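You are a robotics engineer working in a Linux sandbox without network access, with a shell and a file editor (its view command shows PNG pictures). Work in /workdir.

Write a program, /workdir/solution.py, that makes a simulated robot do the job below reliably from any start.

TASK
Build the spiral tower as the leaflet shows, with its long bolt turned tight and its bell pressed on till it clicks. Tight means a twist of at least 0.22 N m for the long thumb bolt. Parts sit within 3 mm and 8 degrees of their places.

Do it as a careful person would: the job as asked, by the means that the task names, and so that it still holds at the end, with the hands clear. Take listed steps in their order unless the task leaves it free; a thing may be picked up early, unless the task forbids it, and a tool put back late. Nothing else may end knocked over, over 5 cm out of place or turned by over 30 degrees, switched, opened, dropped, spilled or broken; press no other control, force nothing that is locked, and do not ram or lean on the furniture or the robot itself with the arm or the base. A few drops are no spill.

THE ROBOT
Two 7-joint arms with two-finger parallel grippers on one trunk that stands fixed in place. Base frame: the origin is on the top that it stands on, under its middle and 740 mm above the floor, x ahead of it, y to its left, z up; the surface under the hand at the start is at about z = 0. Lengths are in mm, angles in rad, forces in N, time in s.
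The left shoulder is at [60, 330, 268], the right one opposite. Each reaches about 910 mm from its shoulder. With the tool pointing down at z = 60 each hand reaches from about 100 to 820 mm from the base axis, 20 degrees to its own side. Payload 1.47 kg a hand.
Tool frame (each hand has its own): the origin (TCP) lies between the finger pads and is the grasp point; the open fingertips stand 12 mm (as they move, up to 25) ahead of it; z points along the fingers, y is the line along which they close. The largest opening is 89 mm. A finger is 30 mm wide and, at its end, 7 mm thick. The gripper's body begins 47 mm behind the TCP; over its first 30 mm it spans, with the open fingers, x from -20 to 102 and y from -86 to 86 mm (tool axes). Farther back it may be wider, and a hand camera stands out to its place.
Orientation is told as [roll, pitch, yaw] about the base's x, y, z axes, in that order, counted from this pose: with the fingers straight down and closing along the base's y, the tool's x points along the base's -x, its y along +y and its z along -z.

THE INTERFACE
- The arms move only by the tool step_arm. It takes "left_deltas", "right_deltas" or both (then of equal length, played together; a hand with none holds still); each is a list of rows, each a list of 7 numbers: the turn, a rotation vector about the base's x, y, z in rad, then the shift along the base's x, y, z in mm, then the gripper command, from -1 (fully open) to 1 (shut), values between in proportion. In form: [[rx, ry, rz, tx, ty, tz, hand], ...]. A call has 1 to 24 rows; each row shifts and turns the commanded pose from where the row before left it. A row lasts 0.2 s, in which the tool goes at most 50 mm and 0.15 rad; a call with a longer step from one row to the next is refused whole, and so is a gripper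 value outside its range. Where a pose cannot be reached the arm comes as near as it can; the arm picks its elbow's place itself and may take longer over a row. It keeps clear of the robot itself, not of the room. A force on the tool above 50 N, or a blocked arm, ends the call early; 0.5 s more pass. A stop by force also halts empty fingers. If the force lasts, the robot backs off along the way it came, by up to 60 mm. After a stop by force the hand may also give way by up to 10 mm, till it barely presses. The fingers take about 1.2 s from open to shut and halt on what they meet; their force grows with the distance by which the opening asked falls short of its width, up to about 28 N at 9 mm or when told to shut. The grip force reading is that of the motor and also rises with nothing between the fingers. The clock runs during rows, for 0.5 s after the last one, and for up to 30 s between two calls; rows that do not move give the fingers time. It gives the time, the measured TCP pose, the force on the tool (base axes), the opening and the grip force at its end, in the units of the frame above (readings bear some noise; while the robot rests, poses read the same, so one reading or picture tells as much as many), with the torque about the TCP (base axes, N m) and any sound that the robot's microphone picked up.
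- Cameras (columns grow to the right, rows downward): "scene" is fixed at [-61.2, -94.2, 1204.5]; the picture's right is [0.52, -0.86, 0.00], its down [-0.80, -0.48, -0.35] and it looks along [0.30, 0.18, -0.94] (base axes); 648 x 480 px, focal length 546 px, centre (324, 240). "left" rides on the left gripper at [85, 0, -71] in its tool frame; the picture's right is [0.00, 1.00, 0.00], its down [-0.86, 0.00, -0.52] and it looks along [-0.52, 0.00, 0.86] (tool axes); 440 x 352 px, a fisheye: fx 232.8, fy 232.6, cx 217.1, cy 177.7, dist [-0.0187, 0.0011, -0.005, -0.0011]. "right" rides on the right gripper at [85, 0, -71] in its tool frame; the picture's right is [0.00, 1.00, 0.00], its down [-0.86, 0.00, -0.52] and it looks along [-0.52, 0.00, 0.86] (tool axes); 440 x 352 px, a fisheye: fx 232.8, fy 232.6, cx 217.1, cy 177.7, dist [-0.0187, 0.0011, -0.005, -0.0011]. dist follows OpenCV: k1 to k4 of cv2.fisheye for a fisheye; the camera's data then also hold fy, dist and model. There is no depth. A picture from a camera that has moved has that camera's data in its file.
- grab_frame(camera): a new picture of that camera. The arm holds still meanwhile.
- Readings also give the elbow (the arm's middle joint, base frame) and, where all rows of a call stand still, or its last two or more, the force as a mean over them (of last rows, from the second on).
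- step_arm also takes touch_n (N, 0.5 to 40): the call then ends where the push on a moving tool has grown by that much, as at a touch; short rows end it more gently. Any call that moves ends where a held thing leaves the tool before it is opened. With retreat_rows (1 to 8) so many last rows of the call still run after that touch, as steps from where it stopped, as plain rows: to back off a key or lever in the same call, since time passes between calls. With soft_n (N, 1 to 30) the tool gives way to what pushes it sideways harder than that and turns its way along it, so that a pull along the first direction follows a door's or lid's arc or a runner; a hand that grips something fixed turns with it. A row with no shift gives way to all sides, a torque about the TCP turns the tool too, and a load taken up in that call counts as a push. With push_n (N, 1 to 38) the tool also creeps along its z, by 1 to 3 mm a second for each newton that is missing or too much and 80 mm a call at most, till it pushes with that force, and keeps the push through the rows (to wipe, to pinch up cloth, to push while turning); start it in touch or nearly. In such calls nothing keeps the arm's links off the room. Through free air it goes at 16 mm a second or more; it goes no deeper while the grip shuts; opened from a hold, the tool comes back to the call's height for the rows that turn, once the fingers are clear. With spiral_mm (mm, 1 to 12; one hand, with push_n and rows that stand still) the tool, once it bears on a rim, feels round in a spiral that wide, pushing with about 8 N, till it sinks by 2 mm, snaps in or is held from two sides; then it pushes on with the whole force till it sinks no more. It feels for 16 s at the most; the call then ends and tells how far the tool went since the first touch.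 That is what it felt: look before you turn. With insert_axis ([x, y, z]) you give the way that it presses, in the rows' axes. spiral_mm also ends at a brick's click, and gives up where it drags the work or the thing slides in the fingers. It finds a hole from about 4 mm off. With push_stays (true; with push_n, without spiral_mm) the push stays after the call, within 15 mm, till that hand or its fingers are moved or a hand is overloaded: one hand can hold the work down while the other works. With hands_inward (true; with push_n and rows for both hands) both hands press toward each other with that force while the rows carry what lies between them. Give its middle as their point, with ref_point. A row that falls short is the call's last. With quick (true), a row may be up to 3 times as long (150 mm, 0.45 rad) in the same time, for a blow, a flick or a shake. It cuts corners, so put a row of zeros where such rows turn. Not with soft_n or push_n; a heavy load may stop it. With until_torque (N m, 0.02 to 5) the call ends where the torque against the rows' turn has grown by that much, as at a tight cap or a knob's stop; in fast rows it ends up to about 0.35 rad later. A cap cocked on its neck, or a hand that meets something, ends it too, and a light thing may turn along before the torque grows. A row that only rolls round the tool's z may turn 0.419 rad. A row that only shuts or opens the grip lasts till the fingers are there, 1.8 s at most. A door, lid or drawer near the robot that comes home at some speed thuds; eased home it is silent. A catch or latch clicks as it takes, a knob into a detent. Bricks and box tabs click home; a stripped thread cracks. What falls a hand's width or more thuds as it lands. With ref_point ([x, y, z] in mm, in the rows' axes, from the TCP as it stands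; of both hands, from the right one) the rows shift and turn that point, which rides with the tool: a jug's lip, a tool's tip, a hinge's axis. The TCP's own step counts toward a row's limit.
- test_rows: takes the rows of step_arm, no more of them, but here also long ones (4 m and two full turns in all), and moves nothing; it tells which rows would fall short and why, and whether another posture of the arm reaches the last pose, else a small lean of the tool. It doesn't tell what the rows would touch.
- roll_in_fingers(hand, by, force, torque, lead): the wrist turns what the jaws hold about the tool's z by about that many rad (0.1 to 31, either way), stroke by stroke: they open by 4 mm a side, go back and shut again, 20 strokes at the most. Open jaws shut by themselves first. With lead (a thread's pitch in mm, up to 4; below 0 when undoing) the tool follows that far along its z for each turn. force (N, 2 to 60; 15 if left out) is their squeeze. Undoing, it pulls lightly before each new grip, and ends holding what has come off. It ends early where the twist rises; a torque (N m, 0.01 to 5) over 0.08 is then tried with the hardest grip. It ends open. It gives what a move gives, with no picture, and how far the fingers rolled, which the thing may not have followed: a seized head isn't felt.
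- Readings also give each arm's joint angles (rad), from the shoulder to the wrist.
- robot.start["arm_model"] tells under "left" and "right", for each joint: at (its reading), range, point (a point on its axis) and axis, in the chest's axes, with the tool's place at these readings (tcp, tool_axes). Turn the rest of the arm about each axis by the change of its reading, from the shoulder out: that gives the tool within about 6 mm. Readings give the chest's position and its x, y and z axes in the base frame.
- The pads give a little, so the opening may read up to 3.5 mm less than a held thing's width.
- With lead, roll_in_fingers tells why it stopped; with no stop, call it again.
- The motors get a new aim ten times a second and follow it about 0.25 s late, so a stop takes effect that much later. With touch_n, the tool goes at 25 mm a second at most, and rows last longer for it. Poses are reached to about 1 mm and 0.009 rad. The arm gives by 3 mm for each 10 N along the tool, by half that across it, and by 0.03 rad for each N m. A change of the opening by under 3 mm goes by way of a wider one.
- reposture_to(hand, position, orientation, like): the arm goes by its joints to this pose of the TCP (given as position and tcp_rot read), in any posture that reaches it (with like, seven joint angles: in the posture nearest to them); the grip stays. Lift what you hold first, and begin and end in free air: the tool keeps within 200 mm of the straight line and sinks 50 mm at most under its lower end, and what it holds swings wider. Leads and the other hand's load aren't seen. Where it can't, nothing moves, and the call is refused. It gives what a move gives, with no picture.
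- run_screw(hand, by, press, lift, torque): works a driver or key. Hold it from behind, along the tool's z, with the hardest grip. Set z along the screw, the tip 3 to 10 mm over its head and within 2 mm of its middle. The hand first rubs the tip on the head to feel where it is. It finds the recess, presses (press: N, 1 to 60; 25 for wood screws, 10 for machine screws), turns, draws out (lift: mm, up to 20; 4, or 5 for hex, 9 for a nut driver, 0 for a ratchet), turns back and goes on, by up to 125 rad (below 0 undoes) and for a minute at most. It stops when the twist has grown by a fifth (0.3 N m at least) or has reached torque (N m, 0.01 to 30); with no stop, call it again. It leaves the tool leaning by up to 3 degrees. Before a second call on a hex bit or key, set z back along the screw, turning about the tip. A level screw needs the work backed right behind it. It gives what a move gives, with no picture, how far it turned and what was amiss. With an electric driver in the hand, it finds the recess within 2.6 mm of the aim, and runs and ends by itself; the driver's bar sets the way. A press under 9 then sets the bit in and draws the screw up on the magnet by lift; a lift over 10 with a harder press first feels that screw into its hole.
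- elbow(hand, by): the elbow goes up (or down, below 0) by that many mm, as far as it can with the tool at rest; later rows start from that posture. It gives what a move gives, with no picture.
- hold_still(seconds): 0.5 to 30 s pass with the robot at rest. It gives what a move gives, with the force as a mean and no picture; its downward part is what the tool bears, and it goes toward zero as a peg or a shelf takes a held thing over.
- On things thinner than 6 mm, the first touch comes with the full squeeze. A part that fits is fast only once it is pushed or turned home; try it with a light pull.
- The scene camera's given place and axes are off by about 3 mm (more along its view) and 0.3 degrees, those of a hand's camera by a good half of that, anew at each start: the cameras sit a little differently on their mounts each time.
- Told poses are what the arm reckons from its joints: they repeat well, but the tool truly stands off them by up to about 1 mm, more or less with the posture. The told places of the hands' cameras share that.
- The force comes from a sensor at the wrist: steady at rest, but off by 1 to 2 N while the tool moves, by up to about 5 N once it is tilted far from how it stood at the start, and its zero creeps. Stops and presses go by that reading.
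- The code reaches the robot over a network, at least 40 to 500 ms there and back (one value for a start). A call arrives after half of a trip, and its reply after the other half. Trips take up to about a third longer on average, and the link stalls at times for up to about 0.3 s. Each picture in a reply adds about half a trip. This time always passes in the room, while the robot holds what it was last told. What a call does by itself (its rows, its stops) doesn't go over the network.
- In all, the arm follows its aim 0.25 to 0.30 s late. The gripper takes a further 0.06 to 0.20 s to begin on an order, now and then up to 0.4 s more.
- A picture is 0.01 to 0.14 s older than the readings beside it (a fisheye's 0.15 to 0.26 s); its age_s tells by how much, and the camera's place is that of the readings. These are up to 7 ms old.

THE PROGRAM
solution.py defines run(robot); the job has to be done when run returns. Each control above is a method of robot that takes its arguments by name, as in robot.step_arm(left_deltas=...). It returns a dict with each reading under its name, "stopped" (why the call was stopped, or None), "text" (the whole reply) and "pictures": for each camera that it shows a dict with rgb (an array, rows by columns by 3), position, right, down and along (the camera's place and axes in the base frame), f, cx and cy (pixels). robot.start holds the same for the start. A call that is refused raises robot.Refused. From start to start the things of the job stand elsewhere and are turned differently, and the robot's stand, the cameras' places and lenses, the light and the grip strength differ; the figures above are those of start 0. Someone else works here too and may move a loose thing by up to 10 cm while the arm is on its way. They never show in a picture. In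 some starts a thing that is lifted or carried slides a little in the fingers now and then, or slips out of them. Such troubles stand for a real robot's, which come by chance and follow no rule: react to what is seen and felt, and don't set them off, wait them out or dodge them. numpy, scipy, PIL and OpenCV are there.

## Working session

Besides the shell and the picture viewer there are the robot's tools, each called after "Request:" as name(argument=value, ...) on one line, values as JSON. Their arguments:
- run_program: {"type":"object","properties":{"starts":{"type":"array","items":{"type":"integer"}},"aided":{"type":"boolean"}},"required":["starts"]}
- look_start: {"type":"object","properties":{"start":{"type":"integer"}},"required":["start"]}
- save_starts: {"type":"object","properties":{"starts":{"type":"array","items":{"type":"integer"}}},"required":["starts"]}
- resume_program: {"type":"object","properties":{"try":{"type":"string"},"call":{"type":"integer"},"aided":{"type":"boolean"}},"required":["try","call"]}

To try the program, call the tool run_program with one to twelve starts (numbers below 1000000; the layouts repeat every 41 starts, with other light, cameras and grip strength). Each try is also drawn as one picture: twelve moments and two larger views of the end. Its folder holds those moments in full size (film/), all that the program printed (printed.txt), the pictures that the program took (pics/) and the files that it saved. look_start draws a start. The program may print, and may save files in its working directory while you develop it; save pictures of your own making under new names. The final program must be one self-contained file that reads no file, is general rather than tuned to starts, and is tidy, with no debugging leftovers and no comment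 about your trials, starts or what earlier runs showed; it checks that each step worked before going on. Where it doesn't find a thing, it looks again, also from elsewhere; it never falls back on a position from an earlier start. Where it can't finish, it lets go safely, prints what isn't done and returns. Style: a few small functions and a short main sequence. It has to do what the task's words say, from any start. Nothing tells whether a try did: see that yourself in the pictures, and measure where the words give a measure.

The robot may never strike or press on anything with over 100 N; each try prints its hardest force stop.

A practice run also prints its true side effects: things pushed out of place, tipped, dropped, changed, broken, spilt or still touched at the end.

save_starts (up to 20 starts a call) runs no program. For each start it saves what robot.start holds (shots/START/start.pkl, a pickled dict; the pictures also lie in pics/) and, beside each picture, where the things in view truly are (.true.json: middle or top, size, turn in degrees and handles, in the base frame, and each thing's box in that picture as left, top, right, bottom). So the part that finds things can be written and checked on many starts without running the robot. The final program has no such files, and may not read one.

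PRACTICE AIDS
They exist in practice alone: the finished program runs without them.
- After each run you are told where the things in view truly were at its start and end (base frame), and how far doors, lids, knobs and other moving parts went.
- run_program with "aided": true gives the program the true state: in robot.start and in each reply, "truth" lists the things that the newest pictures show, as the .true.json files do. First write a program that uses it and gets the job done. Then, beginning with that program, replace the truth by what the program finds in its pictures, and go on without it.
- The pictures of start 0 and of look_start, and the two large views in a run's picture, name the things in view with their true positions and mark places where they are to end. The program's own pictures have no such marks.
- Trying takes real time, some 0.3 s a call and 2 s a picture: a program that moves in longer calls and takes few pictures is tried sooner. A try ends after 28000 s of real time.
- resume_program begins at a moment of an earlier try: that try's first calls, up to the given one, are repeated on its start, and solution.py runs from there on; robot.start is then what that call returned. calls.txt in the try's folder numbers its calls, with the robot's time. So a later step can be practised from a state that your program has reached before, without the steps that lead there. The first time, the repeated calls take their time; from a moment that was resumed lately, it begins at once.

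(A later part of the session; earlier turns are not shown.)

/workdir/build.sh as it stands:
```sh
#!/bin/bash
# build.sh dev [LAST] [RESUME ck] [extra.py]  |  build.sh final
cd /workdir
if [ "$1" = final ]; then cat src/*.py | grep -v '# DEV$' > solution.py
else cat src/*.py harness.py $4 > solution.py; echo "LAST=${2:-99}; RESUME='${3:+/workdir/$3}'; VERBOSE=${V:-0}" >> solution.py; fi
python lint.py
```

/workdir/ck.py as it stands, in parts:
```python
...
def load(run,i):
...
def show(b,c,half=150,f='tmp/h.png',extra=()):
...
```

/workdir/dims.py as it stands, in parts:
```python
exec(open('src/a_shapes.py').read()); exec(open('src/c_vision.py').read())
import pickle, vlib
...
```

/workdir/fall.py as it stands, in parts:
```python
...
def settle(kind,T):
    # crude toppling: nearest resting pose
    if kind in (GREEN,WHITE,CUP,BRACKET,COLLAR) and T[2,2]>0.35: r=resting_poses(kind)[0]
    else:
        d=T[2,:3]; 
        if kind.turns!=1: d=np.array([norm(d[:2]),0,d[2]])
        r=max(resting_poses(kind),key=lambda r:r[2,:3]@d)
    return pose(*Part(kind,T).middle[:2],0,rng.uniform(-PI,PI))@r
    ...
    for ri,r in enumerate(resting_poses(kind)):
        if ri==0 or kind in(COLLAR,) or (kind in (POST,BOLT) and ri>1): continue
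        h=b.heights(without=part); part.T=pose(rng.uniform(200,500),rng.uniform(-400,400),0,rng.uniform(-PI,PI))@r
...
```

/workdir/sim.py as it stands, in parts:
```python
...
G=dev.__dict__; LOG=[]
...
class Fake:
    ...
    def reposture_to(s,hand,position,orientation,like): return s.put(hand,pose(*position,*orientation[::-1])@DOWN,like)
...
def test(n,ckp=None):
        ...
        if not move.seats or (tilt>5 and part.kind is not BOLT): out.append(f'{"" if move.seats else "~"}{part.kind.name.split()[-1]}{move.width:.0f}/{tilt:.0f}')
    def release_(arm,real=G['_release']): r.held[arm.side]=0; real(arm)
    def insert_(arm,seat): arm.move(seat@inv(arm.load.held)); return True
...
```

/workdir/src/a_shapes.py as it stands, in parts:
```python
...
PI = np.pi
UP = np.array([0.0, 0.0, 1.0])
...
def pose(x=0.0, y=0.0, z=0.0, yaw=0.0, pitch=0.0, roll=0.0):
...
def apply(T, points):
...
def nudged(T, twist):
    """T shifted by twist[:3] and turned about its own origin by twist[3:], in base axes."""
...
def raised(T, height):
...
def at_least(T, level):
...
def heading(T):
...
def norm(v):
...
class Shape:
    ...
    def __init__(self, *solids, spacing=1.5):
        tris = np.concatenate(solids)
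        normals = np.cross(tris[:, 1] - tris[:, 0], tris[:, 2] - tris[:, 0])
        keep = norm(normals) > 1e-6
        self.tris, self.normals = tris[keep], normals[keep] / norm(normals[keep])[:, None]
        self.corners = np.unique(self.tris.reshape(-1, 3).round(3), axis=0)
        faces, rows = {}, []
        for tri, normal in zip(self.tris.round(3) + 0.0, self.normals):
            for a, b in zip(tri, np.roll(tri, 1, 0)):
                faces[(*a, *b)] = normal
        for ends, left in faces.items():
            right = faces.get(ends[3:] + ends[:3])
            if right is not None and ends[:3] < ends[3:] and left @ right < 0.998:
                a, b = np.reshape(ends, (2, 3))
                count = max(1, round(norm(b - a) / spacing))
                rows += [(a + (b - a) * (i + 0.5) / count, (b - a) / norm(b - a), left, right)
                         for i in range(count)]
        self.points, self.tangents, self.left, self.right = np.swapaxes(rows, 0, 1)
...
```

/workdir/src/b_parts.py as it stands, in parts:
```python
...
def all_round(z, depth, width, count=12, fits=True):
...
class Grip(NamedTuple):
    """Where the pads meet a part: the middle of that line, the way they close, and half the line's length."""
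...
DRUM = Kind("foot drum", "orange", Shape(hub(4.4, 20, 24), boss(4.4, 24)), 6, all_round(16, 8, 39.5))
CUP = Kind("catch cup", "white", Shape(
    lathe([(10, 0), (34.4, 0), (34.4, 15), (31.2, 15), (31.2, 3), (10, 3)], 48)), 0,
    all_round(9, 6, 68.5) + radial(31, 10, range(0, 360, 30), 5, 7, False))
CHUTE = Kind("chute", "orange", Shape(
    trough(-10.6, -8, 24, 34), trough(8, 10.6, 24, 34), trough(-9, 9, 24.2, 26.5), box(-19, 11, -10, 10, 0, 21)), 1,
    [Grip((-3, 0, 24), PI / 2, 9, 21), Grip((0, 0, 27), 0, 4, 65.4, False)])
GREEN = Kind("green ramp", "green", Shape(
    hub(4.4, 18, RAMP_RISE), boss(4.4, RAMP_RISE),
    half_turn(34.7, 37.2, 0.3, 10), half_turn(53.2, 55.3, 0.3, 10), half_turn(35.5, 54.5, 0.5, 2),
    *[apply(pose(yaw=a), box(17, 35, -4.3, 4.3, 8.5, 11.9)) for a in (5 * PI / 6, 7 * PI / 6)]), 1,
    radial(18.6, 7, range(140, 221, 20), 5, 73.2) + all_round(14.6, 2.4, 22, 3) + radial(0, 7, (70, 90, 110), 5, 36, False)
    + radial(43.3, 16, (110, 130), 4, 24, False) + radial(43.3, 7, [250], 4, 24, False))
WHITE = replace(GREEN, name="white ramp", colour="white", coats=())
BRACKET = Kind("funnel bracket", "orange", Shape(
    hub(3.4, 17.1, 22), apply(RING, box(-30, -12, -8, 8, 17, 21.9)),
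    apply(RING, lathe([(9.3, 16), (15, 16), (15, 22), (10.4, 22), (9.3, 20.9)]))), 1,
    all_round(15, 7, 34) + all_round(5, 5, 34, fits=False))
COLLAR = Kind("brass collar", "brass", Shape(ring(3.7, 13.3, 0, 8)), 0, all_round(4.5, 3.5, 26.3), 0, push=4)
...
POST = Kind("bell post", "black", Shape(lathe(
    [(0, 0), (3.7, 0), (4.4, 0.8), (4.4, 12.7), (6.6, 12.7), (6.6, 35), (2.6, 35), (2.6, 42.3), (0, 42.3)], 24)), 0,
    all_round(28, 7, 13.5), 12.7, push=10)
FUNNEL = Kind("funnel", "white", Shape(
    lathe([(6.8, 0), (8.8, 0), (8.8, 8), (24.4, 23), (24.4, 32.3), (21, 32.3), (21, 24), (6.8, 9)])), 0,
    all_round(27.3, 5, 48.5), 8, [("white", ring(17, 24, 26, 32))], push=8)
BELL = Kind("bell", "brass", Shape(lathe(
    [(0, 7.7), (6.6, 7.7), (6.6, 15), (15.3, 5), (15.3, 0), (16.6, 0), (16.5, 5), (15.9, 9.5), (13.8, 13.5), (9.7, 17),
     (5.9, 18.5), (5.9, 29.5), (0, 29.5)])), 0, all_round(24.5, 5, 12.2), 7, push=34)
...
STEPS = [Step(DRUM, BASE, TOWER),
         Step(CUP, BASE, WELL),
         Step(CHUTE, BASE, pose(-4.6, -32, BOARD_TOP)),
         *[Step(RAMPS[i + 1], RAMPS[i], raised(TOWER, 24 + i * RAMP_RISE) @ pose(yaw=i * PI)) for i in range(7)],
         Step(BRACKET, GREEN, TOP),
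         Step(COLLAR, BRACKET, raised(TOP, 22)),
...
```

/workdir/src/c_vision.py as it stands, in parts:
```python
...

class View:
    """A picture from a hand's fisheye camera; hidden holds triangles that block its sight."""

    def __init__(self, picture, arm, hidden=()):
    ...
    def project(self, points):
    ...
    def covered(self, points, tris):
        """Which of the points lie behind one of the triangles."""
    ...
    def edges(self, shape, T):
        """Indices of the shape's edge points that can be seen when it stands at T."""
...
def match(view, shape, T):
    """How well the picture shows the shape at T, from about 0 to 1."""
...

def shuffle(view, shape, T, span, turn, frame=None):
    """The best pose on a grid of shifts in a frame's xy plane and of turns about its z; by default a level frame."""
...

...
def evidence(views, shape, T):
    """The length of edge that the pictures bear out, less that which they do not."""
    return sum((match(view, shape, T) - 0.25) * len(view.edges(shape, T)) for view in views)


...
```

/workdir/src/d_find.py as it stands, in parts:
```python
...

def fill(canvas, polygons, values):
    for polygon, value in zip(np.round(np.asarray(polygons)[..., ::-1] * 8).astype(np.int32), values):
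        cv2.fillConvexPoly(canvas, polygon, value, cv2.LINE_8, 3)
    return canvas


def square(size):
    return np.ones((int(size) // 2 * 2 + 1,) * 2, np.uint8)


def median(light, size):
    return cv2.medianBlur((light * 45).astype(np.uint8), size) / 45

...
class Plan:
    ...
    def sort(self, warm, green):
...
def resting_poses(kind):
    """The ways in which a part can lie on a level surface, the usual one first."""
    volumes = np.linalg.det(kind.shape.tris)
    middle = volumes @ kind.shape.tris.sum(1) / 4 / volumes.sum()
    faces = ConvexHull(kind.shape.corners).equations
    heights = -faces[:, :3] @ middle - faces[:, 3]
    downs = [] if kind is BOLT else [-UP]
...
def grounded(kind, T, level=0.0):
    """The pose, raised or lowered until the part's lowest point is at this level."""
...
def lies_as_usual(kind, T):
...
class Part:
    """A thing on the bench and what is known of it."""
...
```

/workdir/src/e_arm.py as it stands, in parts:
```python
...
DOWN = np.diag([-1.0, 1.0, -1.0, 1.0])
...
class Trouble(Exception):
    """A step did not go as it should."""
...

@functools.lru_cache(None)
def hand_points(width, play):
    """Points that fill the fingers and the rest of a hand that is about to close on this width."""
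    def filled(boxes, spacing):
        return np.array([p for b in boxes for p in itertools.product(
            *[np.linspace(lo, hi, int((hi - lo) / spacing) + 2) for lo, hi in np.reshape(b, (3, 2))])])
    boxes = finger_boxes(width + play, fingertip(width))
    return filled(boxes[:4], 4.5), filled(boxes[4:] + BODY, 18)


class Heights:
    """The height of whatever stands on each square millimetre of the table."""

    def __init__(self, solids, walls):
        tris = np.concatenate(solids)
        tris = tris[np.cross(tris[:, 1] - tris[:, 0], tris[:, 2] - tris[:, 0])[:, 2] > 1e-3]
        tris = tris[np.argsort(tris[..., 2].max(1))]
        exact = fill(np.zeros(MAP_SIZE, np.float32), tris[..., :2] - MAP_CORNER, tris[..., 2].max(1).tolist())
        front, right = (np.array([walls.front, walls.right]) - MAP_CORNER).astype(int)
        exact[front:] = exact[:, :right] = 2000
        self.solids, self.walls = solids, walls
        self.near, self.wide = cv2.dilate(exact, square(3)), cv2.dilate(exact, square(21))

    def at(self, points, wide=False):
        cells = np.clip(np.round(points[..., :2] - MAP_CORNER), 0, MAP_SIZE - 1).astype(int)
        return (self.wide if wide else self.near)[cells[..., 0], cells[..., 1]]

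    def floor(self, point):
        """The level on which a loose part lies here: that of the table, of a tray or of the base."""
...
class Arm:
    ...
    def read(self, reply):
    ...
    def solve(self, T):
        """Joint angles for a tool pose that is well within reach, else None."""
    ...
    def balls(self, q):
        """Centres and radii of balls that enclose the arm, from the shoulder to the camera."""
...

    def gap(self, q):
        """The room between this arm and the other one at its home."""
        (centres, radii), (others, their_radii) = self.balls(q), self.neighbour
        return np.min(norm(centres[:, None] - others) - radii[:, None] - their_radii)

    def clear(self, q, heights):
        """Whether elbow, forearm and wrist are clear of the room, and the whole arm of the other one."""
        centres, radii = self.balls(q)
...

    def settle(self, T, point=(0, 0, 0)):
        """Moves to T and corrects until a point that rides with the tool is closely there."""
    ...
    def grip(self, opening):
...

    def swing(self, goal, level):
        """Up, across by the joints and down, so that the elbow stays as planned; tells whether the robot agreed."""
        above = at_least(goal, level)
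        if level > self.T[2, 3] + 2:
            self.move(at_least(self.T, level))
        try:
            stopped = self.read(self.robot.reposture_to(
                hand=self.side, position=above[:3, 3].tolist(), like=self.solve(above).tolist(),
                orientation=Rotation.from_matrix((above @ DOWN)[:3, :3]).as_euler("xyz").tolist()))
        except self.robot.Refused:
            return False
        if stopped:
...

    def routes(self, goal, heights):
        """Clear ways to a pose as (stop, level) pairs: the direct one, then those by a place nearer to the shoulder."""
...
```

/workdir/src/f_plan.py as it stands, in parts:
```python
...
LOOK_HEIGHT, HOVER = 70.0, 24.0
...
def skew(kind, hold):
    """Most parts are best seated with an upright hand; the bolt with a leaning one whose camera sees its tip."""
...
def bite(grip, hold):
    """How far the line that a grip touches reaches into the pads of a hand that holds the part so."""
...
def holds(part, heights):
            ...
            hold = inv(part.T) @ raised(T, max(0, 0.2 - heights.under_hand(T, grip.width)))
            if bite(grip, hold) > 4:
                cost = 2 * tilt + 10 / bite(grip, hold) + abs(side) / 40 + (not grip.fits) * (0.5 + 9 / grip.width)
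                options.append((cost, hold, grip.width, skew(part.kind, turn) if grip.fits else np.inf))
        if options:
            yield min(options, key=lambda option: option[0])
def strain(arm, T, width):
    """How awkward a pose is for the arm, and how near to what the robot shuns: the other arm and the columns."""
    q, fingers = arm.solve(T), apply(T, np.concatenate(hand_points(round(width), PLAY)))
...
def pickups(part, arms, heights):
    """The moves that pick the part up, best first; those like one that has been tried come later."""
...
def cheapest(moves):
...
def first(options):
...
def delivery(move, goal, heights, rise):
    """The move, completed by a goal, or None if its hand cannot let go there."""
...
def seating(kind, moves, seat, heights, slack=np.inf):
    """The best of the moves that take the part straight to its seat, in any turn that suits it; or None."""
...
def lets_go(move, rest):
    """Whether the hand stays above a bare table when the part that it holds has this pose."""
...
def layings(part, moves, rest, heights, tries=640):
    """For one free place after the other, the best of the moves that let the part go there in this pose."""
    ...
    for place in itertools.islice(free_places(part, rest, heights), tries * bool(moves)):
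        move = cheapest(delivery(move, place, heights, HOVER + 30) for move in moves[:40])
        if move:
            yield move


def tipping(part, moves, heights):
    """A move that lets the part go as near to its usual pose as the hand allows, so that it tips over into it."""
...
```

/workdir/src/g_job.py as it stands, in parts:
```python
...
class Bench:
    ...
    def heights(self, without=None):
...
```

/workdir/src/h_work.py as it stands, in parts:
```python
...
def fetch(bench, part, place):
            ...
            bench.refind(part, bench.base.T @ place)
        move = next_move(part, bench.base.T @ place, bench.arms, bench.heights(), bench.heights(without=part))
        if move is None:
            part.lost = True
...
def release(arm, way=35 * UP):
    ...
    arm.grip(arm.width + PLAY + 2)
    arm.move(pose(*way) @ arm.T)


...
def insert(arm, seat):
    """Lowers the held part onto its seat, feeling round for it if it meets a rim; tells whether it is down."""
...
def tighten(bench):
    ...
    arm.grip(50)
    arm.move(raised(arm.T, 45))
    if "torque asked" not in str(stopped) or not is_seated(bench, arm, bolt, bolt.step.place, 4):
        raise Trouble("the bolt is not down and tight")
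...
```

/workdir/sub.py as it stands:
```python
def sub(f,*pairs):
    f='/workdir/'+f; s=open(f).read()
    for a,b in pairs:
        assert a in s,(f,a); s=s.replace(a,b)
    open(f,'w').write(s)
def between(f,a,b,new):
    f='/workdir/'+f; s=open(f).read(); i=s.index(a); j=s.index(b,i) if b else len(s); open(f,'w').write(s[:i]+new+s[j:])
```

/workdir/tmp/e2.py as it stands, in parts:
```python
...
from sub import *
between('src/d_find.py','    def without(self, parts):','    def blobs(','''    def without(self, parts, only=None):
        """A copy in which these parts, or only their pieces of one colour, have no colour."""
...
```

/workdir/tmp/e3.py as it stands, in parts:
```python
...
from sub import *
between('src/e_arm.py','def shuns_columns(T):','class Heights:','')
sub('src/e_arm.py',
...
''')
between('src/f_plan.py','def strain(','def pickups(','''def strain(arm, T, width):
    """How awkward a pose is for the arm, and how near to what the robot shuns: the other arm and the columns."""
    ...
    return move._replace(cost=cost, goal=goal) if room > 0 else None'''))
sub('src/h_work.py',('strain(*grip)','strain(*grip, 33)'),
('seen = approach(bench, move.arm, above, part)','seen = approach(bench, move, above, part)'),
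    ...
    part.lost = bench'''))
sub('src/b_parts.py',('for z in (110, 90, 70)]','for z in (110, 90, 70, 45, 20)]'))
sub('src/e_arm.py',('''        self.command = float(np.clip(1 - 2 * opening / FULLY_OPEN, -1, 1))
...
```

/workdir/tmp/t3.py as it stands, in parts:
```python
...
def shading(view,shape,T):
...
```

```bash
cd /workdir; grep -c 'other arm' runs/022_start11/log.txt; grep 'other arm' runs/022_start11/log.txt | cut -d' ' -f3,7- | awk 'NR%2==0' | cut -c1-120 | head -60; grep -v 'other arm' runs/022_start11/log.txt | cut -d' ' -f3- | cut -c1-130| head -14
```

```text
69
right arm lean 0.5 [167. 176. 226.] gap -9 (7, 0) [146. 282. 248.] q [ 1.21 -0.16  1.81 -0.32] pole 46
right arm lean 0.5 [212. 206. 136.] gap 0 (5, 0) [173. 266. 268.] q [ 1.32 -0.32  1.52  2.52] pole 51
right arm lean 0.5 [175. 143. 206.] gap 33 (5, 0) [136. 203. 337.] q [ 1.6  -0.3   1.56  2.55] pole 14
right arm lean 0.5 [221. 368. 206.] gap 15 (6, 0) [220. 334. 267.] q [ 1.54  0.2   0.57 -0.36] pole 76
right arm lean 0.9 [279. 160. 212.] gap 21 (4, 1) [121. 229. 404.] q [ 1.35 -0.69  1.75 -0.84] pole 42
right arm lean 0.9 [274.  79. 165.] gap 77 (4, 0) [125. 150. 363.] q [ 1.82 -0.7   1.54 -0.7 ] pole 29
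right arm lean 0.5 [162. 230. 199.] gap 1 (6, 0) [185. 255. 260.] q [0.88 0.23 1.86 0.5 ] pole 69
right arm lean 0.5 [210. 284. 138.] gap 20 (5, 0) [168. 226. 269.] q [ 1.95 -0.55  0.38  0.88] pole 57
right arm lean 0.5 [204. 244. 175.] gap 26 (6, 0) [184. 217. 237.] q [ 2.1  -0.51  0.41  0.84] pole 63
right arm lean 0.0 [194. 201. 141.] gap 6 (7, 0) [131. 258. 212.] q [ 1.86  0.    0.94 -1.07] pole 64
right arm lean 0.5 [157. 132. 174.] gap 24 (5, 0) [132. 199. 305.] q [ 1.63 -0.21  1.55  2.74] pole 18
right arm lean 0.5 [202. 228. 199.] gap 4 (6, 0) [191. 260. 260.] q [ 0.83 -0.24  1.88  2.62] pole 34
right arm lean 0.5 [ 99. 156. 172.] gap 39 (6, 0) [131. 164. 233.] q [ 1.84  0.45  1.3  -2.29] pole 72
right arm lean 0.0 [141. 184. 195.] gap 22 (6, 0) [141. 184. 265.] q [1.9  0.   1.04 1.4 ] pole 43
right arm lean 0.0 [121. 175. 269.] gap 36 (6, 0) [121. 175. 339.] q [1.8  0.   1.24 1.43] pole 43
right arm lean 0.5 [191. 251. 161.] gap 20 (6, 0) [176. 221. 223.] q [ 2.12 -0.38  0.3   0.57] pole 61
right arm lean 0.5 [214. 325. 188.] gap 0 (6, 0) [199. 295. 250.] q [ 1.77 -0.26  0.46  0.44] pole 56
right arm lean 0.0 [185. 232. 244.] gap -21 (7, 0) [115. 279. 315.] q [ 1.54  0.    1.25 -1.2 ] pole 57
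right arm lean 0.0 [189. 173. 209.] gap 15 (7, 0) [119. 220. 280.] q [ 1.88  0.    1.09 -1.23] pole 69
right arm lean 0.9 [216. 139. 154.] gap 60 (5, 0) [ 99. 145. 247.] q [ 2.11 -1.03  1.15  2.28] pole 4
right arm lean 0.9 [248. 147. 119.] gap 68 (5, 0) [131. 153. 212.] q [ 2.09 -1.1   1.07  2.31] pole 11
right arm lean 0.0 [181. 211. 132.] gap -2 (7, 0) [127. 275. 203.] q [ 1.84  0.    0.93 -0.92] pole 56
left arm lean 0.9 [ 157. -306.  195.] gap -1 (7, 0) [ 159. -304.  305.] q [ 1.79  1.18  0.88 -1.91] pole 101
left arm lean 0.5 [ 192. -208.   90.] gap 3 (4, 0) [ 155. -257.  341.] q [ 1.19 -0.18  1.58  2.8 ] pole 40
left arm lean 0.5 [ 154. -148.  175.] gap 12 (5, 0) [ 138. -218.  307.] q [ 1.5  -0.16  1.62  2.84] pole 29
left arm lean 0.5 [ 205. -132.  154.] gap 49 (5, 0) [ 148. -175.  286.] q [ 1.88 -0.45  1.25 -0.83] pole 24
left arm lean 0.5 [ 194. -129.  170.] gap 50 (5, 0) [ 137. -171.  302.] q [ 1.88 -0.43  1.29 -0.83] pole 19
left arm lean 0.9 [ 296. -154.  162.] gap 27 (4, 0) [ 137. -215.  356.] q [ 1.48 -0.73  1.6   2.33] pole 50
left arm lean 0.9 [ 315. -151.  103.] gap 20 (4, 0) [ 159. -213.  300.] q [ 1.51 -0.75  1.49  2.38] pole 54
left arm lean 0.0 [ 186. -285.  138.] gap 2 (6, 0) [ 186. -285.  208.] q [ 1.44 -0.    1.08  0.69] pole 69
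left arm lean 0.0 [ 147. -201.   74.] gap 31 (5, 0) [ 147. -201.  224.] q [ 1.95 -0.    0.77  0.73] pole 37
left arm lean 0.5 [ 103. -235.  120.] gap 16 (6, 0) [ 130. -214.  181.] q [2.02 0.74 0.67 1.5 ] pole 48
left arm lean 0.5 [ 150. -272.  231.] gap -2 (6, 0) [ 176. -251.  293.] q [1.71 0.56 0.98 1.68] pole 78
left arm lean 0.0 [ 221. -277.  113.] gap 15 (7, 0) [ 152. -327.  184.] q [ 1.47  0.    1.03 -1.2 ] pole 78
  > reposture_to ['head pan, tilt: [-0.016, 1.075]']
right d meet the robot lean 1.1 [112. 271. 138.] gap 26 (6, 0) [155. 227. 170.] q [2.01 1.58 0.93 0.8 ] pole 93
right d meet the robot lean 1.1 [129. 311. 121.] gap 31 (6, 0) [188. 291. 153.] q [1.4  1.14 1.35 0.93] pole 105
right d meet the robot lean 1.1 [130. 275. 147.] gap 29 (6, 0) [189. 254. 178.] q [1.58 1.13 1.36 0.89] pole 116
right d meet the robot lean 0.0 [186. 271.  81.] gap 14 (5, 0) [186. 270. 230.] q [1.58 0.   0.92 0.71] pole 68
right d meet the robot lean 0.0 [195. 299.  38.] gap 23 (4, 0) [179. 224. 285.] q [1.42 0.   0.91 0.7 ] pole 54
right d meet the robot lean 0.0 [184. 235.  98.] gap 27 (5, 0) [184. 235. 248.] q [1.75 0.   0.89 0.7 ] pole 59
left d meet the robot lean 0.9 [ 169. -322.  146.] gap 2 (7, 0) [ 171. -320.  256.] q [ 1.71  1.22  0.86 -1.99] pole 105
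left arm is stretched lean 0.9 [ 330. -244.  227.] gap 185 (7, 0) [ 333. -243.  337.] q [ 0.46  0.82  1.95 -1.96] pole 192
left d meet the robot lean 0.0 [ 175. -235.   46.] gap 36 (5, 0) [ 176. -236.  196.] q [ 1.78  0.    0.78 -2.25] pole 57
left d meet the robot lean 0.0 [ 184. -260.  -39.] gap 53 (4, 0) [ 169. -187.  208.] q [ 1.63  0.    0.68 -2.26] pole 52
left d meet the robot lean 0.0 [ 166. -224.   48.] gap 36 (5, 0) [ 166. -224.  198.] q [ 1.84 -0.    0.75 -2.16] pole 49
left d meet the robot lean 0.0 [ 168. -238.   88.] gap 15 (5, 0) [ 168. -238.  238.] q [ 1.76 -0.    0.87 -2.16] pole 50
left d meet the robot lean 0.0 [ 171. -218.   28.] gap 52 (5, 0) [ 171. -217.  178.] q [ 1.87 -0.    0.7  -2.17] pole 53
```

```bash
cd /workdir; cat > tmp/e1.py <<'E'
import sys; sys.path.insert(0,'/workdir')
from sub import *
sub('src/a_shapes.py',
("""        self.corners = np.unique(self.tris.reshape(-1, 3).round(3), axis=0)
""","""        self.corners = np.unique(self.tris.reshape(-1, 3).round(3), axis=0)
        self.centre = np.average(self.tris.sum(1) / 4, 0, np.linalg.det(self.tris))
"""))
sub('src/b_parts.py',
("""[Grip((-3, 0, 24), PI / 2, 9, 21), Grip((0, 0, 27), 0, 4, 65.4, False)])""",
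 """[Grip((-3, 0, 24), PI / 2, 9, 21), *[Grip((0, y, 27), 0, 4, 65.4, False) for y in (-6, 0, 6)]])"""),
("""    all_round(27.3, 5, 48.5), 8,""","""    all_round(27.3, 5, 48.5) + all_round(4, 4, 17.6, fits=False), 8,"""))
sub('src/d_find.py',
('''def fill(canvas, polygons, values):
    for polygon, value in zip(np.round(np.asarray(polygons)[..., ::-1] * 8).astype(np.int32), values):
        cv2.fillConvexPoly(canvas, polygon, value, cv2.LINE_8, 3)
    return canvas


def square(size):
    return np.ones((int(size) // 2 * 2 + 1,) * 2, np.uint8)


''',''),
("""    volumes = np.linalg.det(kind.shape.tris)
    middle = volumes @ kind.shape.tris.sum(1) / 4 / volumes.sum()
    faces = ConvexHull(kind.shape.corners).equations
""","""    middle, faces = kind.shape.centre, ConvexHull(kind.shape.corners).equations
"""))
sub('src/c_vision.py',
('''class View:
''','''def fill(canvas, polygons, values):
    for polygon, value in zip(np.round(np.asarray(polygons)[..., ::-1] * 8).astype(np.int32), values):
        cv2.fillConvexPoly(canvas, polygon, value, cv2.LINE_8, 3)
    return canvas


def square(size):
    return np.ones((int(size) // 2 * 2 + 1,) * 2, np.uint8)


class View:
'''),
('''def shuffle(view''','''def shading(view, shape, T):
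    """The share of the light and shade within the shape's outline that the slopes of its faces explain."""
    tris, normals = apply(T, shape.tris), shape.normals @ T[:3, :3].T
    order = np.argsort(-norm(tris.mean(1) - view.eye))
    order = order[np.linalg.det(tris[order] - view.eye) < 0]
    hidden = np.any([view.covered(tris[order].mean(1), other) for other in view.hidden], 0)
    canvas = np.zeros(view.rgb.shape[:2], np.float32)
    face = fill(canvas, view.project(tris[order])[..., ::-1], ((order + 1) * ~hidden).tolist()).astype(int)
    inside = cv2.erode(np.uint8(face > 0), square(3)) > 0
    if inside.sum() < 60:
        return 0.0
    slopes = np.c_[normals, normals[:, 2] ** 2][face - 1].astype(np.float32) * (face > 0)[..., None]
    X, tone = np.c_[cv2.GaussianBlur(slopes, (0, 0), 0.9)[inside], np.ones(inside.sum())], view.tone[inside].mean(1)
    return 1 - np.var(tone - X @ np.linalg.lstsq(X, tone, rcond=None)[0]) / (np.var(tone) + 0.1)


def shuffle(view'''),
('''    """The length of edge that the pictures bear out, less that which they do not."""
    return sum((match(view, shape, T) - 0.25) * len(view.edges(shape, T)) for view in views)
''','''    """The length of edge that the pictures' lines and shades bear out, less that which they do not."""
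    return sum((match(view, shape, T) + shading(view, shape, T) - 0.35) * len(view.edges(shape, T)) for view in views)
'''))
between('src/e_arm.py','    def gap(self, q):','    def clear(self','''    def gap(self, q):
        """The room between this arm and the rest of the robot: the mast, and the other arm at its home."""
        (centres, radii), (others, their_radii) = self.balls(q), self.neighbour
        return min(np.min(norm(centres[:, None] - others) - radii[:, None] - their_radii),
                   np.min(norm(centres[:, :2]) - radii) - 20)

''')
sub('src/e_arm.py',('and the whole arm of the other one."""','and the whole arm of the robot."""'),
('''    def settle(self''','''    def reposture(self, T):
        """Goes to T by the joints, so that the elbow stays as planned; tells whether the robot agreed."""
        try:
            stopped = self.read(self.robot.reposture_to(
                hand=self.side, position=T[:3, 3].tolist(), like=self.solve(T).tolist(),
                orientation=Rotation.from_matrix((T @ DOWN)[:3, :3]).as_euler("xyz").tolist()))
        except self.robot.Refused:
            return False
        if stopped:
            raise Trouble(stopped)
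        return True

    def back_off(self, way):
        """Draws the hand away; where the robot shuns that line, by the joints or, gently, a little homeward."""
        T = pose(*way) @ self.T
        try:
            self.move(T)
        except NoWay:
            if self.solve(T) is None or not self.reposture(T):
                homeward = (self.home - T)[:2, 3]
                self.move(pose(*homeward * 60 / max(60, norm(homeward))) @ T, touch_n=6)

    def settle(self'''))
between('src/e_arm.py','    def swing(self','    def routes(','''    def swing(self, goal, level):
        """Up, across by the joints and down; tells whether the robot agreed."""
        if level > self.T[2, 3] + 2:
            self.back_off((level - self.T[2, 3]) * UP)
        if not self.reposture(at_least(goal, level)):
            return False
        if level > goal[2, 3] + 2:
            self.move(goal)
        return True

''')
sub('src/h_work.py',("    arm.move(pose(*way) @ arm.T)\n","    arm.back_off(way)\n"),
("    arm.move(raised(arm.T, 45))\n","    arm.back_off(45 * UP)\n"))
sub('src/f_plan.py',
("""            if bite(grip, hold) > 4:
                cost = 2 * tilt + 10 / bite(grip, hold) + abs(side) / 40 + (not grip.fits) * (0.5 + 9 / grip.width)
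                options.append((cost, hold, grip.width, skew(part.kind, turn) if grip.fits else np.inf))
""","""            depth = bite(grip, hold)
            if depth > 2.3:
                fits = grip.fits and depth > 4
                cost = 2 * tilt + 10 / depth + abs(side) / 40 + (not fits) * (0.5 + 9 / grip.width)
                options.append((cost, hold, grip.width, skew(part.kind, turn) if fits else np.inf))
"""),
('''the other arm and the columns."""''','''its own body and the columns."""'''),
("""        move = cheapest(delivery(move, place, heights, HOVER + 30) for move in moves[:40])
        if move:
""","""        move = cheapest(delivery(move, place, heights, HOVER + 30) for move in moves[:40])
        if move and move.arm.gap(move.arm.solve(place @ move.hold)) > 60:
"""))
between('src/f_plan.py','def tipping(',None,'''def tilted(kind, axis, tilt):
    """A part's usual pose on the table, tilted about a level axis."""
    return grounded(kind, nudged(resting_poses(kind)[0], np.r_[0, 0, 0, tilt * axis]))


def rights_itself(kind, axis, tilt):
    """Whether the part's weight pulls it back from this tilt, and from a somewhat larger one."""
    levels = [apply(tilted(kind, axis, angle), kind.shape.centre)[2] for angle in np.linspace(0, tilt + 0.1, 12)]
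    return tilt == 0 or np.all(np.diff(levels) > 0)


def tipping(part, moves, heights):
    """A move that lets the part go as near to its usual pose as the hand allows, so that it tips over into it."""
    def options():
        for tilt, move, side in itertools.product((0, 0.3, 0.45, 0.6, 0.8, 1, 1.1, 1.2, 1.3), moves, (1, -1)):
            axis = side * (resting_poses(part.kind)[0] @ move.hold)[:3, 1]
            rest = raised(tilted(part.kind, axis, tilt), 15 * (tilt > 1))
            if lets_go(move, rest) and rights_itself(part.kind, axis, tilt):
                yield first(layings(part, [move], rest, heights, 160))

    return first(itertools.islice(options(), 16))


def righting(part, moves, heights):
    """A move that tips the part into its usual pose or else lays it in one that is nearer to that."""
    usual, *others = resting_poses(part.kind)
    nearer = [rest for rest in others if usual[2, :3] @ (rest - part.T)[2, :3] > 0.4]
    return tipping(part, moves, heights) or first(first(layings(part, moves, rest, heights, 160)) for rest in nearer)


def next_move(part, seat, arms, heights, cleared):
    """The move that takes the part to its seat, else one that makes that easier; cleared is the map without it."""
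    kind, usual, moves = part.kind, resting_poses(part.kind)[0], pickups(part, arms, heights)
    askew = kind.turns == 1 and part.T[2, 2] < 0.995

    def after(move):
        moved = Part(kind, move.goal)
        return moved, pickups(moved, arms, Heights([*cleared.solids, moved.tris], cleared.walls))

    for slack in (0.12, 0.65):
        stagings = itertools.islice(layings(part, moves, usual, cleared), 48)
        best = (seating(kind, [] if askew and slack < 0.5 else moves, seat, cleared, slack)
                or first(move for move in stagings if seating(kind, after(move)[1], seat, cleared, slack)))
        if best:
            return best
    if lies_as_usual(kind, part.T):
        return None
    shifts = list(itertools.islice(layings(part, moves, grounded(kind, part.T), cleared), 12))
    return (first(move for move in shifts if first(layings(*after(move), usual, cleared)))
            or righting(part, moves, cleared) or first(move for move in shifts if righting(*after(move), cleared)))
''')
sub('sim.py',("def release_(arm,real=G['_release']): r.held[arm.side]=0; real(arm)","def release_(arm,*a,real=G['_release']): r.held[arm.side]=0; real(arm,*a)"))
E
python tmp/e1.py; ./build.sh dev; export OMP_NUM_THREADS=1; (timeout 560 python fall.py 0 019_start5 > tmp/fall0.txt 2>&1 &) ; timeout 560 python fall.py 1 019_start3 > tmp/fall1.txt 2>&1; cat tmp/fall0.txt tmp/fall1.txt
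```

```text
foot drum 1 [ 436. -112.] 63s [r w40 -0>-0 tilt180 z0] [l w40 55>-35 tilt90 z0] [r w40 -5>-5 tilt90 z0] [l w40 55>-35 tilt0 z0] [r w40 0>-0 seat]
foot drum 2 [406. 367.] 3s [l w40 55>-35 tilt0 z0] [l w40 0>0 seat]
catch cup 1 [436. 392.] 32s [l w68 65>-46 tilt69 z15] [l w68 0>0 seat]
catch cup 2 [381. 309.] 11s [l w68 -15>58 tilt17 z0] [l w68 0>0 seat]
chute 1 [ 468. -283.] 3s [l w65 -24>65 tilt0 z0] [l w21 0>0 seat]
chute 2 [301. 392.] 2s [l w65 -6>-6 tilt89 z0] [l w65 54>-35 tilt0 z0] [l w21 0>-0 seat]
chute 3 [324. 365.] 11s [l w21 -31>71 tilt74 z15] [l w21 0>0 seat]
chute 4 [383. 367.] 1s [r w21 -15>45 tilt0 z0] [l w21 0>0 seat]
green ramp 1 [464. 330.] 15s [l w73 -39>72 tilt63 z15] [l w73 0>-0 seat]
green ramp 2 [ 351. -530.] 0s NONE
green ramp 3 [438. -57.] 0s NONE
green ramp 4 [ 437. -112.] 8s [l w36 -16>58 tilt17 z0] [l w73 0>-0 seat]
funnel bracket 1 [381. 362.] 47s [l w34 -45>72 tilt63 z15] [l w34 0>-0 seat]
funnel bracket 2 [ 409. -452.] 10s [r w34 56>-9 tilt26 z4] [r w34 0>-0 seat]
funnel bracket 3 [404. 333.] 8s [l w34 -37>21 tilt34 z0] [l w34 0>-0 seat]
funnel bracket 4 [433. 310.] 10s NONE
thumb bolt 1 [408. -56.] 3s [r w5 75>-20 tilt85 z4] [l w33 40>-45 seat]
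bell post 1 [379. 337.] 3s [l w14 -5>-5 tilt90 z0] [r w14 -25>65 tilt0 z0] [l w14 0>-0 seat]
funnel 1 [408. 336.] 81s NONE
funnel 2 [352. 448.] 1s [l w48 56>0 seat]
bell 1 [326. 361.] 5s [l w12 -1>69 tilt46 z0] [l w12 0>-0 seat]
bell 2 [380. 336.] 1s NONE
foot drum 1 [380. 364.] 61s [l w40 -0>-0 tilt180 z4] [r w40 65>-25 tilt90 z4] [l w40 -5>-5 tilt90 z4] [l w40 55>-35 tilt0 z4] [r w40 0>0 seat]
foot drum 2 [433.  83.] 6s [l w40 55>-35 tilt0 z4] [r w40 0>-0 seat]
catch cup 1 [380. 364.] 43s [l w68 -35>71 tilt74 z19] [r w68 -15>58 tilt17 z4] [l w68 0>0 seat]
catch cup 2 [323. 336.] 10s [l w68 -5>59 tilt26 z0] [l w68 0>0 seat]
chute 1 [273.  82.] 1s [r w65 -24>65 tilt0 z4] [l w21 0>0 seat]
chute 2 [348. 334.] 1s [l w65 -34>55 tilt0 z4] [l w21 0>0 seat]
chute 3 [ 212. -279.] 13s [l w65 -4>-4 tilt176 z4] [l w21 -31>71 tilt74 z19] [r w21 0>-0 seat]
chute 4 [382. 304.] 1s [l w21 -5>55 tilt0 z4] [l w21 0>0 seat]
green ramp 1 [320. 312.] 21s [l w36 61>-52 tilt63 z19] [r w73 0>0 seat]
green ramp 2 [438. 335.] 0s NONE
green ramp 3 [379. 334.] 0s NONE
green ramp 4 [409.  84.] 7s [r w36 -16>58 tilt17 z4] [r w73 0>0 seat]
funnel bracket 1 [435.  31.] 55s [r w34 65>-52 tilt63 z19] [r w34 0>-0 seat]
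funnel bracket 2 [241. 107.] 9s [l w34 46>-19 tilt26 z4] [r w34 0>-0 seat]
funnel bracket 3 [437.  32.] 9s [l w34 -37>21 tilt34 z4] [r w34 0>-0 seat]
funnel bracket 4 [380.   4.] 10s NONE
thumb bolt 1 [324.   0.] 2s [l w5 -45>50 tilt85 z4] [r w33 40>-45 seat]
bell post 1 [353.   1.] 4s [r w14 -35>55 tilt0 z4] [l w14 0>0 seat]
funnel 1 [352.  84.] 91s NONE
funnel 2 [296.  -0.] 1s [l w48 56>-0 seat]
bell 1 [411.  57.] 6s [l w12 -1>69 tilt46 z4] [l w12 0>0 seat]
bell 2 [268.  56.] 1s NONE
```

```bash
cd /workdir; cat > tmp/t5.py <<'E'
import sys; sys.path.insert(0,'/workdir')
from dev import *
rng=np.random.default_rng(0)
for kind in (DRUM,CUP,CHUTE,GREEN,BRACKET,FUNNEL,BELL,POST):
    P=kind.shape.corners-kind.shape.centre; R=resting_poses(kind); cnt=np.zeros(len(R))
    U=rng.normal(size=(400,3)); U/=norm(U)[:,None]
    for it in range(150):
        C=U[:,None]+rng.normal(size=(400,12,3))*.06; C[:,0]=U; C/=norm(C)[...,None]
        h=-(C@P[ConvexHull(P).vertices].T).min(2); U=C[np.arange(400),h.argmin(1)]
    if kind.turns!=1: U=np.c_[norm(U[:,:2]),0*U[:,0],U[:,2]]
    idx=(U@np.array([r[2,:3] for r in R]).T).argmax(1)
    print(kind.name,*[f'| {i}: up{r[2,:3]} h{apply(r,kind.shape.centre)[2]:.0f} {np.mean(idx==i):.2f}' for i,r in enumerate(R)])
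E
OMP_NUM_THREADS=1 python tmp/t5.py
```

```text
foot drum | 0: up[0. 0. 1.] h14 0.22 | 1: up[ 0.  0. -1.] h16 0.27 | 2: up[1. 0. 0.] h20 0.51
catch cup | 0: up[0. 0. 1.] h5 0.45 | 1: up[ 0.  0. -1.] h10 0.33 | 2: up[1. 0. 0.] h34 0.22
chute | 0: up[0. 0. 1.] h15 0.19 | 1: up[0.   1.   0.03] h10 0.29 | 2: up[ 0.   -1.    0.03] h10 0.29 | 3: up[-0.07 -0.   -1.  ] h17 0.14 | 4: up[0.87 0.   0.5 ] h22 0.08
green ramp | 0: up[0. 0. 1.] h9 0.44 | 1: up[ 0.05  0.09 -0.99] h9 0.50 | 2: up[-0.95  0.32  0.  ] h32 0.01 | 3: up[-0.95 -0.32  0.  ] h32 0.04 | 4: up[1.   0.09 0.  ] h41 0.00
funnel bracket | 0: up[0. 0. 1.] h14 0.30 | 1: up[ 0.  0. -1.] h8 0.32 | 2: up[-0.84 -0.54  0.  ] h17 0.20 | 3: up[0.89 0.46 0.  ] h17 0.18 | 4: up[-0.38  0.92  0.  ] h24 0.00
funnel | 0: up[0. 0. 1.] h21 0.04 | 1: up[ 0.  0. -1.] h12 0.28 | 2: up[0.83 0.   0.56] h19 0.68
bell | 0: up[0. 0. 1.] h13 0.20 | 1: up[ 0.9   0.   -0.45] h13 0.78 | 2: up[ 0.  0. -1.] h16 0.02
bell post | 0: up[0. 0. 1.] h21 0.01 | 1: up[1. 0. 0.] h7 0.99 | 2: up[ 0.  0. -1.] h21 0.00
```

```bash
cd /workdir; cat > tmp/e1.py <<'E'
import sys; sys.path.insert(0,'/workdir')
from sub import *
between('src/f_plan.py','def tilted(','def next_move(','''@functools.lru_cache(None)
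def tips_to(kind, axis, tilt):
    """The tilt at which a part comes to rest when let go about this far from its usual pose, round a level axis."""
    points = (kind.shape.corners - kind.shape.centre) @ resting_poses(kind)[0][:3, :3].T

    def level(angle):
        return -np.min(np.cos(angle) * points[:, 2] + np.sin(angle) * np.cross(axis, points)[:, 2])

    tilt += 0.1
    while (lower := min(tilt, tilt - 0.05, tilt + 0.05, key=level)) != tilt:
        tilt = lower
    return round(tilt, 1)


def tipping(part, moves, heights, most):
    """A move that lets the part go so that it tips into its usual pose, or at least to less tilt than the most."""
    kind, usual, options = part.kind, resting_poses(part.kind)[0], []
    for tilt, move, side in itertools.product(np.arange(0, 2.1, 0.1), moves, (1, -1)):
        axis = side * (usual @ move.hold)[:3, 1]
        end = tips_to(kind, tuple(axis.round(2)), tilt)
        rest = grounded(kind, nudged(usual, np.r_[0, 0, 0, tilt * axis]), 15 * (tilt - end > 1.05))
        if end < most and lets_go(move, rest):
            options.append((round(end) + abs(tilt - end) / 2, move, rest))
    options.sort(key=lambda option: option[0])
    return first(first(layings(part, [move], rest, heights, 160)) for _, move, rest in options[:16])


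''')
sub('src/f_plan.py',("""            or righting(part, moves, cleared) or first(move for move in shifts if righting(*after(move), cleared)))""",
"""            or tipping(part, moves, cleared, most) or first(move for move in shifts if tipping(*after(move), cleared, most)))"""),
("""    shifts = list(""","""    most = np.arccos(np.clip(usual[2, :3] @ part.T[2, :3], -1, 1)) - 0.3
    shifts = list("""))
sub('src/h_work.py',("bench.heights(without=part))\n            return lay","bench.heights(without=part), PI)\n            return lay"))
sub('fall.py',("""        if ri==0 or""","""        if (kind,ri) in ((GREEN,2),(GREEN,3),(BRACKET,4),(BELL,2)): continue
        if ri==0 or"""),
("""    if kind in (GREEN,WHITE,CUP,BRACKET,COLLAR) and T[2,2]>0.35: r=resting_poses(kind)[0]
    else:
        d=T[2,:3]; 
""","""    if 1:
        d=T[2,:3]; P=kind.shape.corners-kind.shape.centre
        for it in range(300):
            C=d+rng.normal(size=(20,3))*.02; C[0]=d; C/=norm(C)[:,None]; d=C[(-(C@P.T).min(1)).argmin()]
"""))
E
python tmp/e1.py; ./build.sh dev; export OMP_NUM_THREADS=1; (timeout 560 python fall.py 2 019_start5 > tmp/fall0.txt 2>&1 &) ; timeout 560 python fall.py 3 019_start8 > tmp/fall1.txt 2>&1; cat tmp/fall0.txt tmp/fall1.txt
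```

```text
foot drum 1 [ 436. -168.] 35s [r w40 -35>53 tilt92 z0] [l w40 -25>-25 tilt90 z0] [r w40 -35>55 tilt0 z0] [r w40 0>-0 seat]
foot drum 2 [ 210. -171.] 4s [l w40 5>5 tilt90 z0] [r w40 55>-35 tilt0 z0] [r w40 0>-0 seat]
catch cup 1 [352. 364.] 28s [l w68 -35>71 tilt74 z15] [l w68 0>0 seat]
catch cup 2 [ 435. -308.] 9s [l w68 45>-34 tilt11 z0] [l w68 0>0 seat]
chute 1 [ 207. -168.] 6s [l w65 4>4 tilt89 z0] [r w65 54>-35 tilt0 z0] [r w21 0>0 seat]
chute 2 [465. -61.] 3s [l w65 -24>65 tilt0 z0] [l w21 0>-0 seat]
chute 3 [379. 335.] 11s [l w21 -41>72 tilt63 z15] [l w21 0>0 seat]
chute 4 [404. 389.] 1s [l w21 -35>25 tilt0 z0] [l w21 0>0 seat]
green ramp 1 [ 292. -528.] 17s [r w36 -41>72 tilt63 z19] [r w73 0>-0 seat]
green ramp 4 [351. 336.] 6s [l w36 -16>58 tilt17 z0] [l w73 0>0 seat]
funnel bracket 1 [ 298. -418.] 38s [r w34 -35>76 tilt69 z19] [r w34 0>-0 seat]
funnel bracket 2 [ 408. -453.] 7s [r w34 46>-16 tilt29 z4] [r w34 0>0 seat]
funnel bracket 3 [404. 394.] 8s [l w34 -37>21 tilt34 z0] [l w34 0>-0 seat]
thumb bolt 1 [268. -56.] 4s [r w5 0>0 tilt180 z0] [l w5 -45>50 tilt85 z0] [l w33 40>-45 seat]
bell post 1 [268. -57.] 4s NONE
funnel 1 [ 352. -448.] 31s [r w18 65>-35 tilt80 z4] [r w48 -1>55 tilt0 z4] [r w48 0>0 seat]
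funnel 2 [436. -56.] 6s [r w48 1>1 tilt56 z0] [r w48 -12>55 tilt0 z0] [r w48 0>0 seat]
bell 1 [436. -81.] 14s [r w12 -1>69 tilt46 z0] [r w12 -15>-15 tilt0 z0] [r w12 0>-0 seat]
foot drum 1 [352.  -0.] 26s [r w40 -25>63 tilt92 z0] [l w40 55>-35 tilt0 z0] [r w40 0>-0 seat]
foot drum 2 [352.  31.] 3s [l w40 55>-35 tilt0 z0] [r w40 0>-0 seat]
catch cup 1 [296. -28.] 31s [l w68 65>-46 tilt69 z15] [l w68 0>-0 seat]
catch cup 2 [295.  29.] 15s [r w68 5>5 tilt90 z0] [r w68 -45>45 tilt0 z0] [l w68 0>-0 seat]
chute 1 [350.  -4.] 1s [r w65 -34>55 tilt0 z0] [l w21 0>0 seat]
chute 2 [375.  28.] 3s [l w65 -34>55 tilt0 z0] [r w21 0>-0 seat]
chute 3 [352.  27.] 11s [r w21 61>-46 tilt69 z15] [l w21 0>0 seat]
chute 4 [355.  -4.] 1s [r w21 -5>55 tilt0 z0] [r w21 0>-0 seat]
green ramp 1 [319. 535.] 26s [l w36 61>-52 tilt63 z15] [r w73 0>0 seat]
green ramp 4 [381.  28.] 8s [r w36 -16>58 tilt17 z0] [r w73 0>-0 seat]
funnel bracket 1 [377. 224.] 52s [l w34 -45>72 tilt63 z19] [r w34 0>-0 seat]
funnel bracket 2 [381. 313.] 7s [r w34 37>-21 tilt34 z0] [r w34 0>-0 seat]
funnel bracket 3 [ 384. -279.] 7s [r w34 37>-21 tilt34 z0] [r w34 0>-0 seat]
thumb bolt 1 [352. 196.] 6s [l w5 -0>-0 tilt180 z0] [r w33 65>-30 tilt85 z0] [l w33 40>-45 seat]
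bell post 1 [381. 196.] 5s [l w14 -35>55 tilt0 z0] [r w14 0>-0 seat]
funnel 1 [ 380. -112.] 39s [r w18 75>-31 tilt74 z0] [r w48 56>0 seat]
funnel 2 [352.  28.] 8s [r w48 21>-35 tilt0 z0] [r w48 0>0 seat]
bell 1 [327. -57.] 6s [r w12 -1>69 tilt46 z0] [l w12 0>-0 seat]
```

```bash
cd /workdir; awk '/=== step 11/{f=1} f' runs/020_start2/log.txt | grep -e INJECT -e plan -e TROUBLE -e '===' -e ' lay' | cut -c1-150 | awk '{k=$3 $4 $6 $7; if (k!=l) print; l=k}' | head -40; cat > tmp/t6.py <<'E'
import sys; sys.path.insert(0,'/workdir')
from ck import *
b=load('019_start5',14); print(b.base.middle, heading(b.base.T)); part=[p for p in b.parts if p.kind is POST][0]; h=b.heights(without=part)
for yaw in np.arange(8)*PI/4:
    r=pose(yaw=yaw)@resting_poses(POST)[1]; part.T=pose(268,-57)@pose(*-Part(POST,r).middle[:2])@r
    mv=pickups(part,b.arms,b.heights()); m=next_move(part,b.base.T@STEPS[13].place,b.arms,b.heights(),h)
    print(round(yaw,1),len(mv),m and (m.arm.side,m.seats,m.goal[2,2].round(2),m.goal[:3,3]))
show(b,(268,-57),200)
E
OMP_NUM_THREADS=1 python tmp/t6.py
```

```text
742 1497/2385 === step 11 brass collar
742 1497/2386 plan right 2.78 True 26.3 [ 0.    0.   25.84] [-0.  0. -1.] [329.02 -72.89 151.93] 1.0
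769 1534/2438 === step 12 thumb bolt
769 1534/2439 plan right 4.07 True 33 [ 11.89   0.   161.39] [-0.71  0.   -0.71] [328.81 -73.47  18.92] 1.0
789 1560/2463 TROUBLE INJECTED thumb bolt at [ 330. -269.  109.] tilt 0.2
807 1588/2498 plan left 2.37 False 33 [ 14.43   0.   152.26] [-1.    0.   -0.09] [ 289.93 -279.61    6.39] 0.09
828 1624/2531 lay stopped in row 7 (left hand): the force on the too [ 0.63 -0.1   0.34  0.    0.01  0.  ]
830 1627/2534 plan left 4.39 True 33 [ 16.61  -0.   154.88] [-0.71  0.   -0.71] [328.81 -73.47  18.92] 1.0
874 1695/2682 === step 13 tighten
886 1882/3179 === step 14 bell post
886 1882/3180 plan right 1.71 True 13.5 [ 0.    0.   45.95] [-0.  0. -1.] [377.03  26.08  15.17] 1.0
913 1922/3270 === step 15 funnel
913 1922/3271 plan right 2.06 True 48.5 [ 0.   -0.   45.14] [-0.  0. -1.] [289.01 -93.95 143.43] 1.0
932 1948/3301 TROUBLE INJECTED funnel at [441. -43. 152.] tilt 0.2
950 1976/3349 plan right 4.59 False 48.5 [-11.59  -3.11   9.46] [0. 0. 1.] [464.16  55.89  32.59] -1.0
955 2002/3382 plan left 3.34 False 48.5 [-9.   -0.    9.16] [0. 0. 1.] [464.16  55.89  32.59] -1.0
974 2056/3453 lay stopped in row 7 (left hand): the force on the too [-0.47 -0.42 -0.14 -0.   -0.    0.  ]
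992 2087/3507 plan right 6.4 False 48.5 [-2.84 -1.65  2.1 ] [-0.37 -0.21  0.91] [366.71 149.03  40.28] -0.03
996 2110/3546 TROUBLE no grip suits the funnel
1011 2153/3607 plan right 6.79 False 48.5 [2.33 2.33 1.49] [0.3  0.3  0.91] [368.21 150.92  40.33] -0.03
1015 2174/3645 TROUBLE no grip suits the funnel
1044 2266/3779 plan right 6.9 False 48.5 [3.22 0.84 1.36] [0.41 0.11 0.91] [369.07 151.78  40.28] -0.03
1067 2335/3879 TROUBLE stopped (right hand): the held thing left the tool; the commanded pose is now the measured one
1107 2406/3982 plan left 4.23 False 48.5 [ 2.86  0.   47.08] [-0.57  0.   -0.82] [ 464. -112.    0.] 1.0
1129 2456/4039 lay None [ 0.24 -0.27  0.08 -0.    0.    0.  ]
1131 2458/4042 plan left 2.14 True 48.5 [-0.    0.   45.14] [ 0.  0. -1.] [289.01 -93.95 143.43] 1.0
1157 2489/4096 === step 16 bell
1157 2489/4097 plan left 2.29 True 12.2 [-2.5  -4.33 44.42] [ 0.  0. -1.] [377.07  26.28  42.46] 1.0
1170 2508/4120 TROUBLE stopped in row 8 (left hand): the held thing left the tool; the commanded pose is now the measured one
1190 2544/4173 plan right 3.2 True 12.2 [-3.54 -3.54 44.42] [-0. -0. -1.] [377.07  26.28  42.46] 1.0
1194 2562/4188 plan left 3.62 True 12.2 [-6.36 -6.36 44.42] [ 0.  0. -1.] [377.07  26.28  42.46] 1.0
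1226 2606/4263 === step 17 end
[ 319.29 -204.01   13.74] -1.5705940569945445
0.0 10 ('left', False, np.float64(1.0), array([352., -56.,   0.]))
0.8 6 None
1.6 6 None
2.4 7 None
3.1 6 None
3.9 7 ('left', False, np.float64(1.0), array([352., -56.,   0.]))
4.7 7 ('right', False, np.float64(1.0), array([352., -56.,   0.]))
5.5 8 ('right', False, np.float64(1.0), array([352., -56.,   0.]))
```

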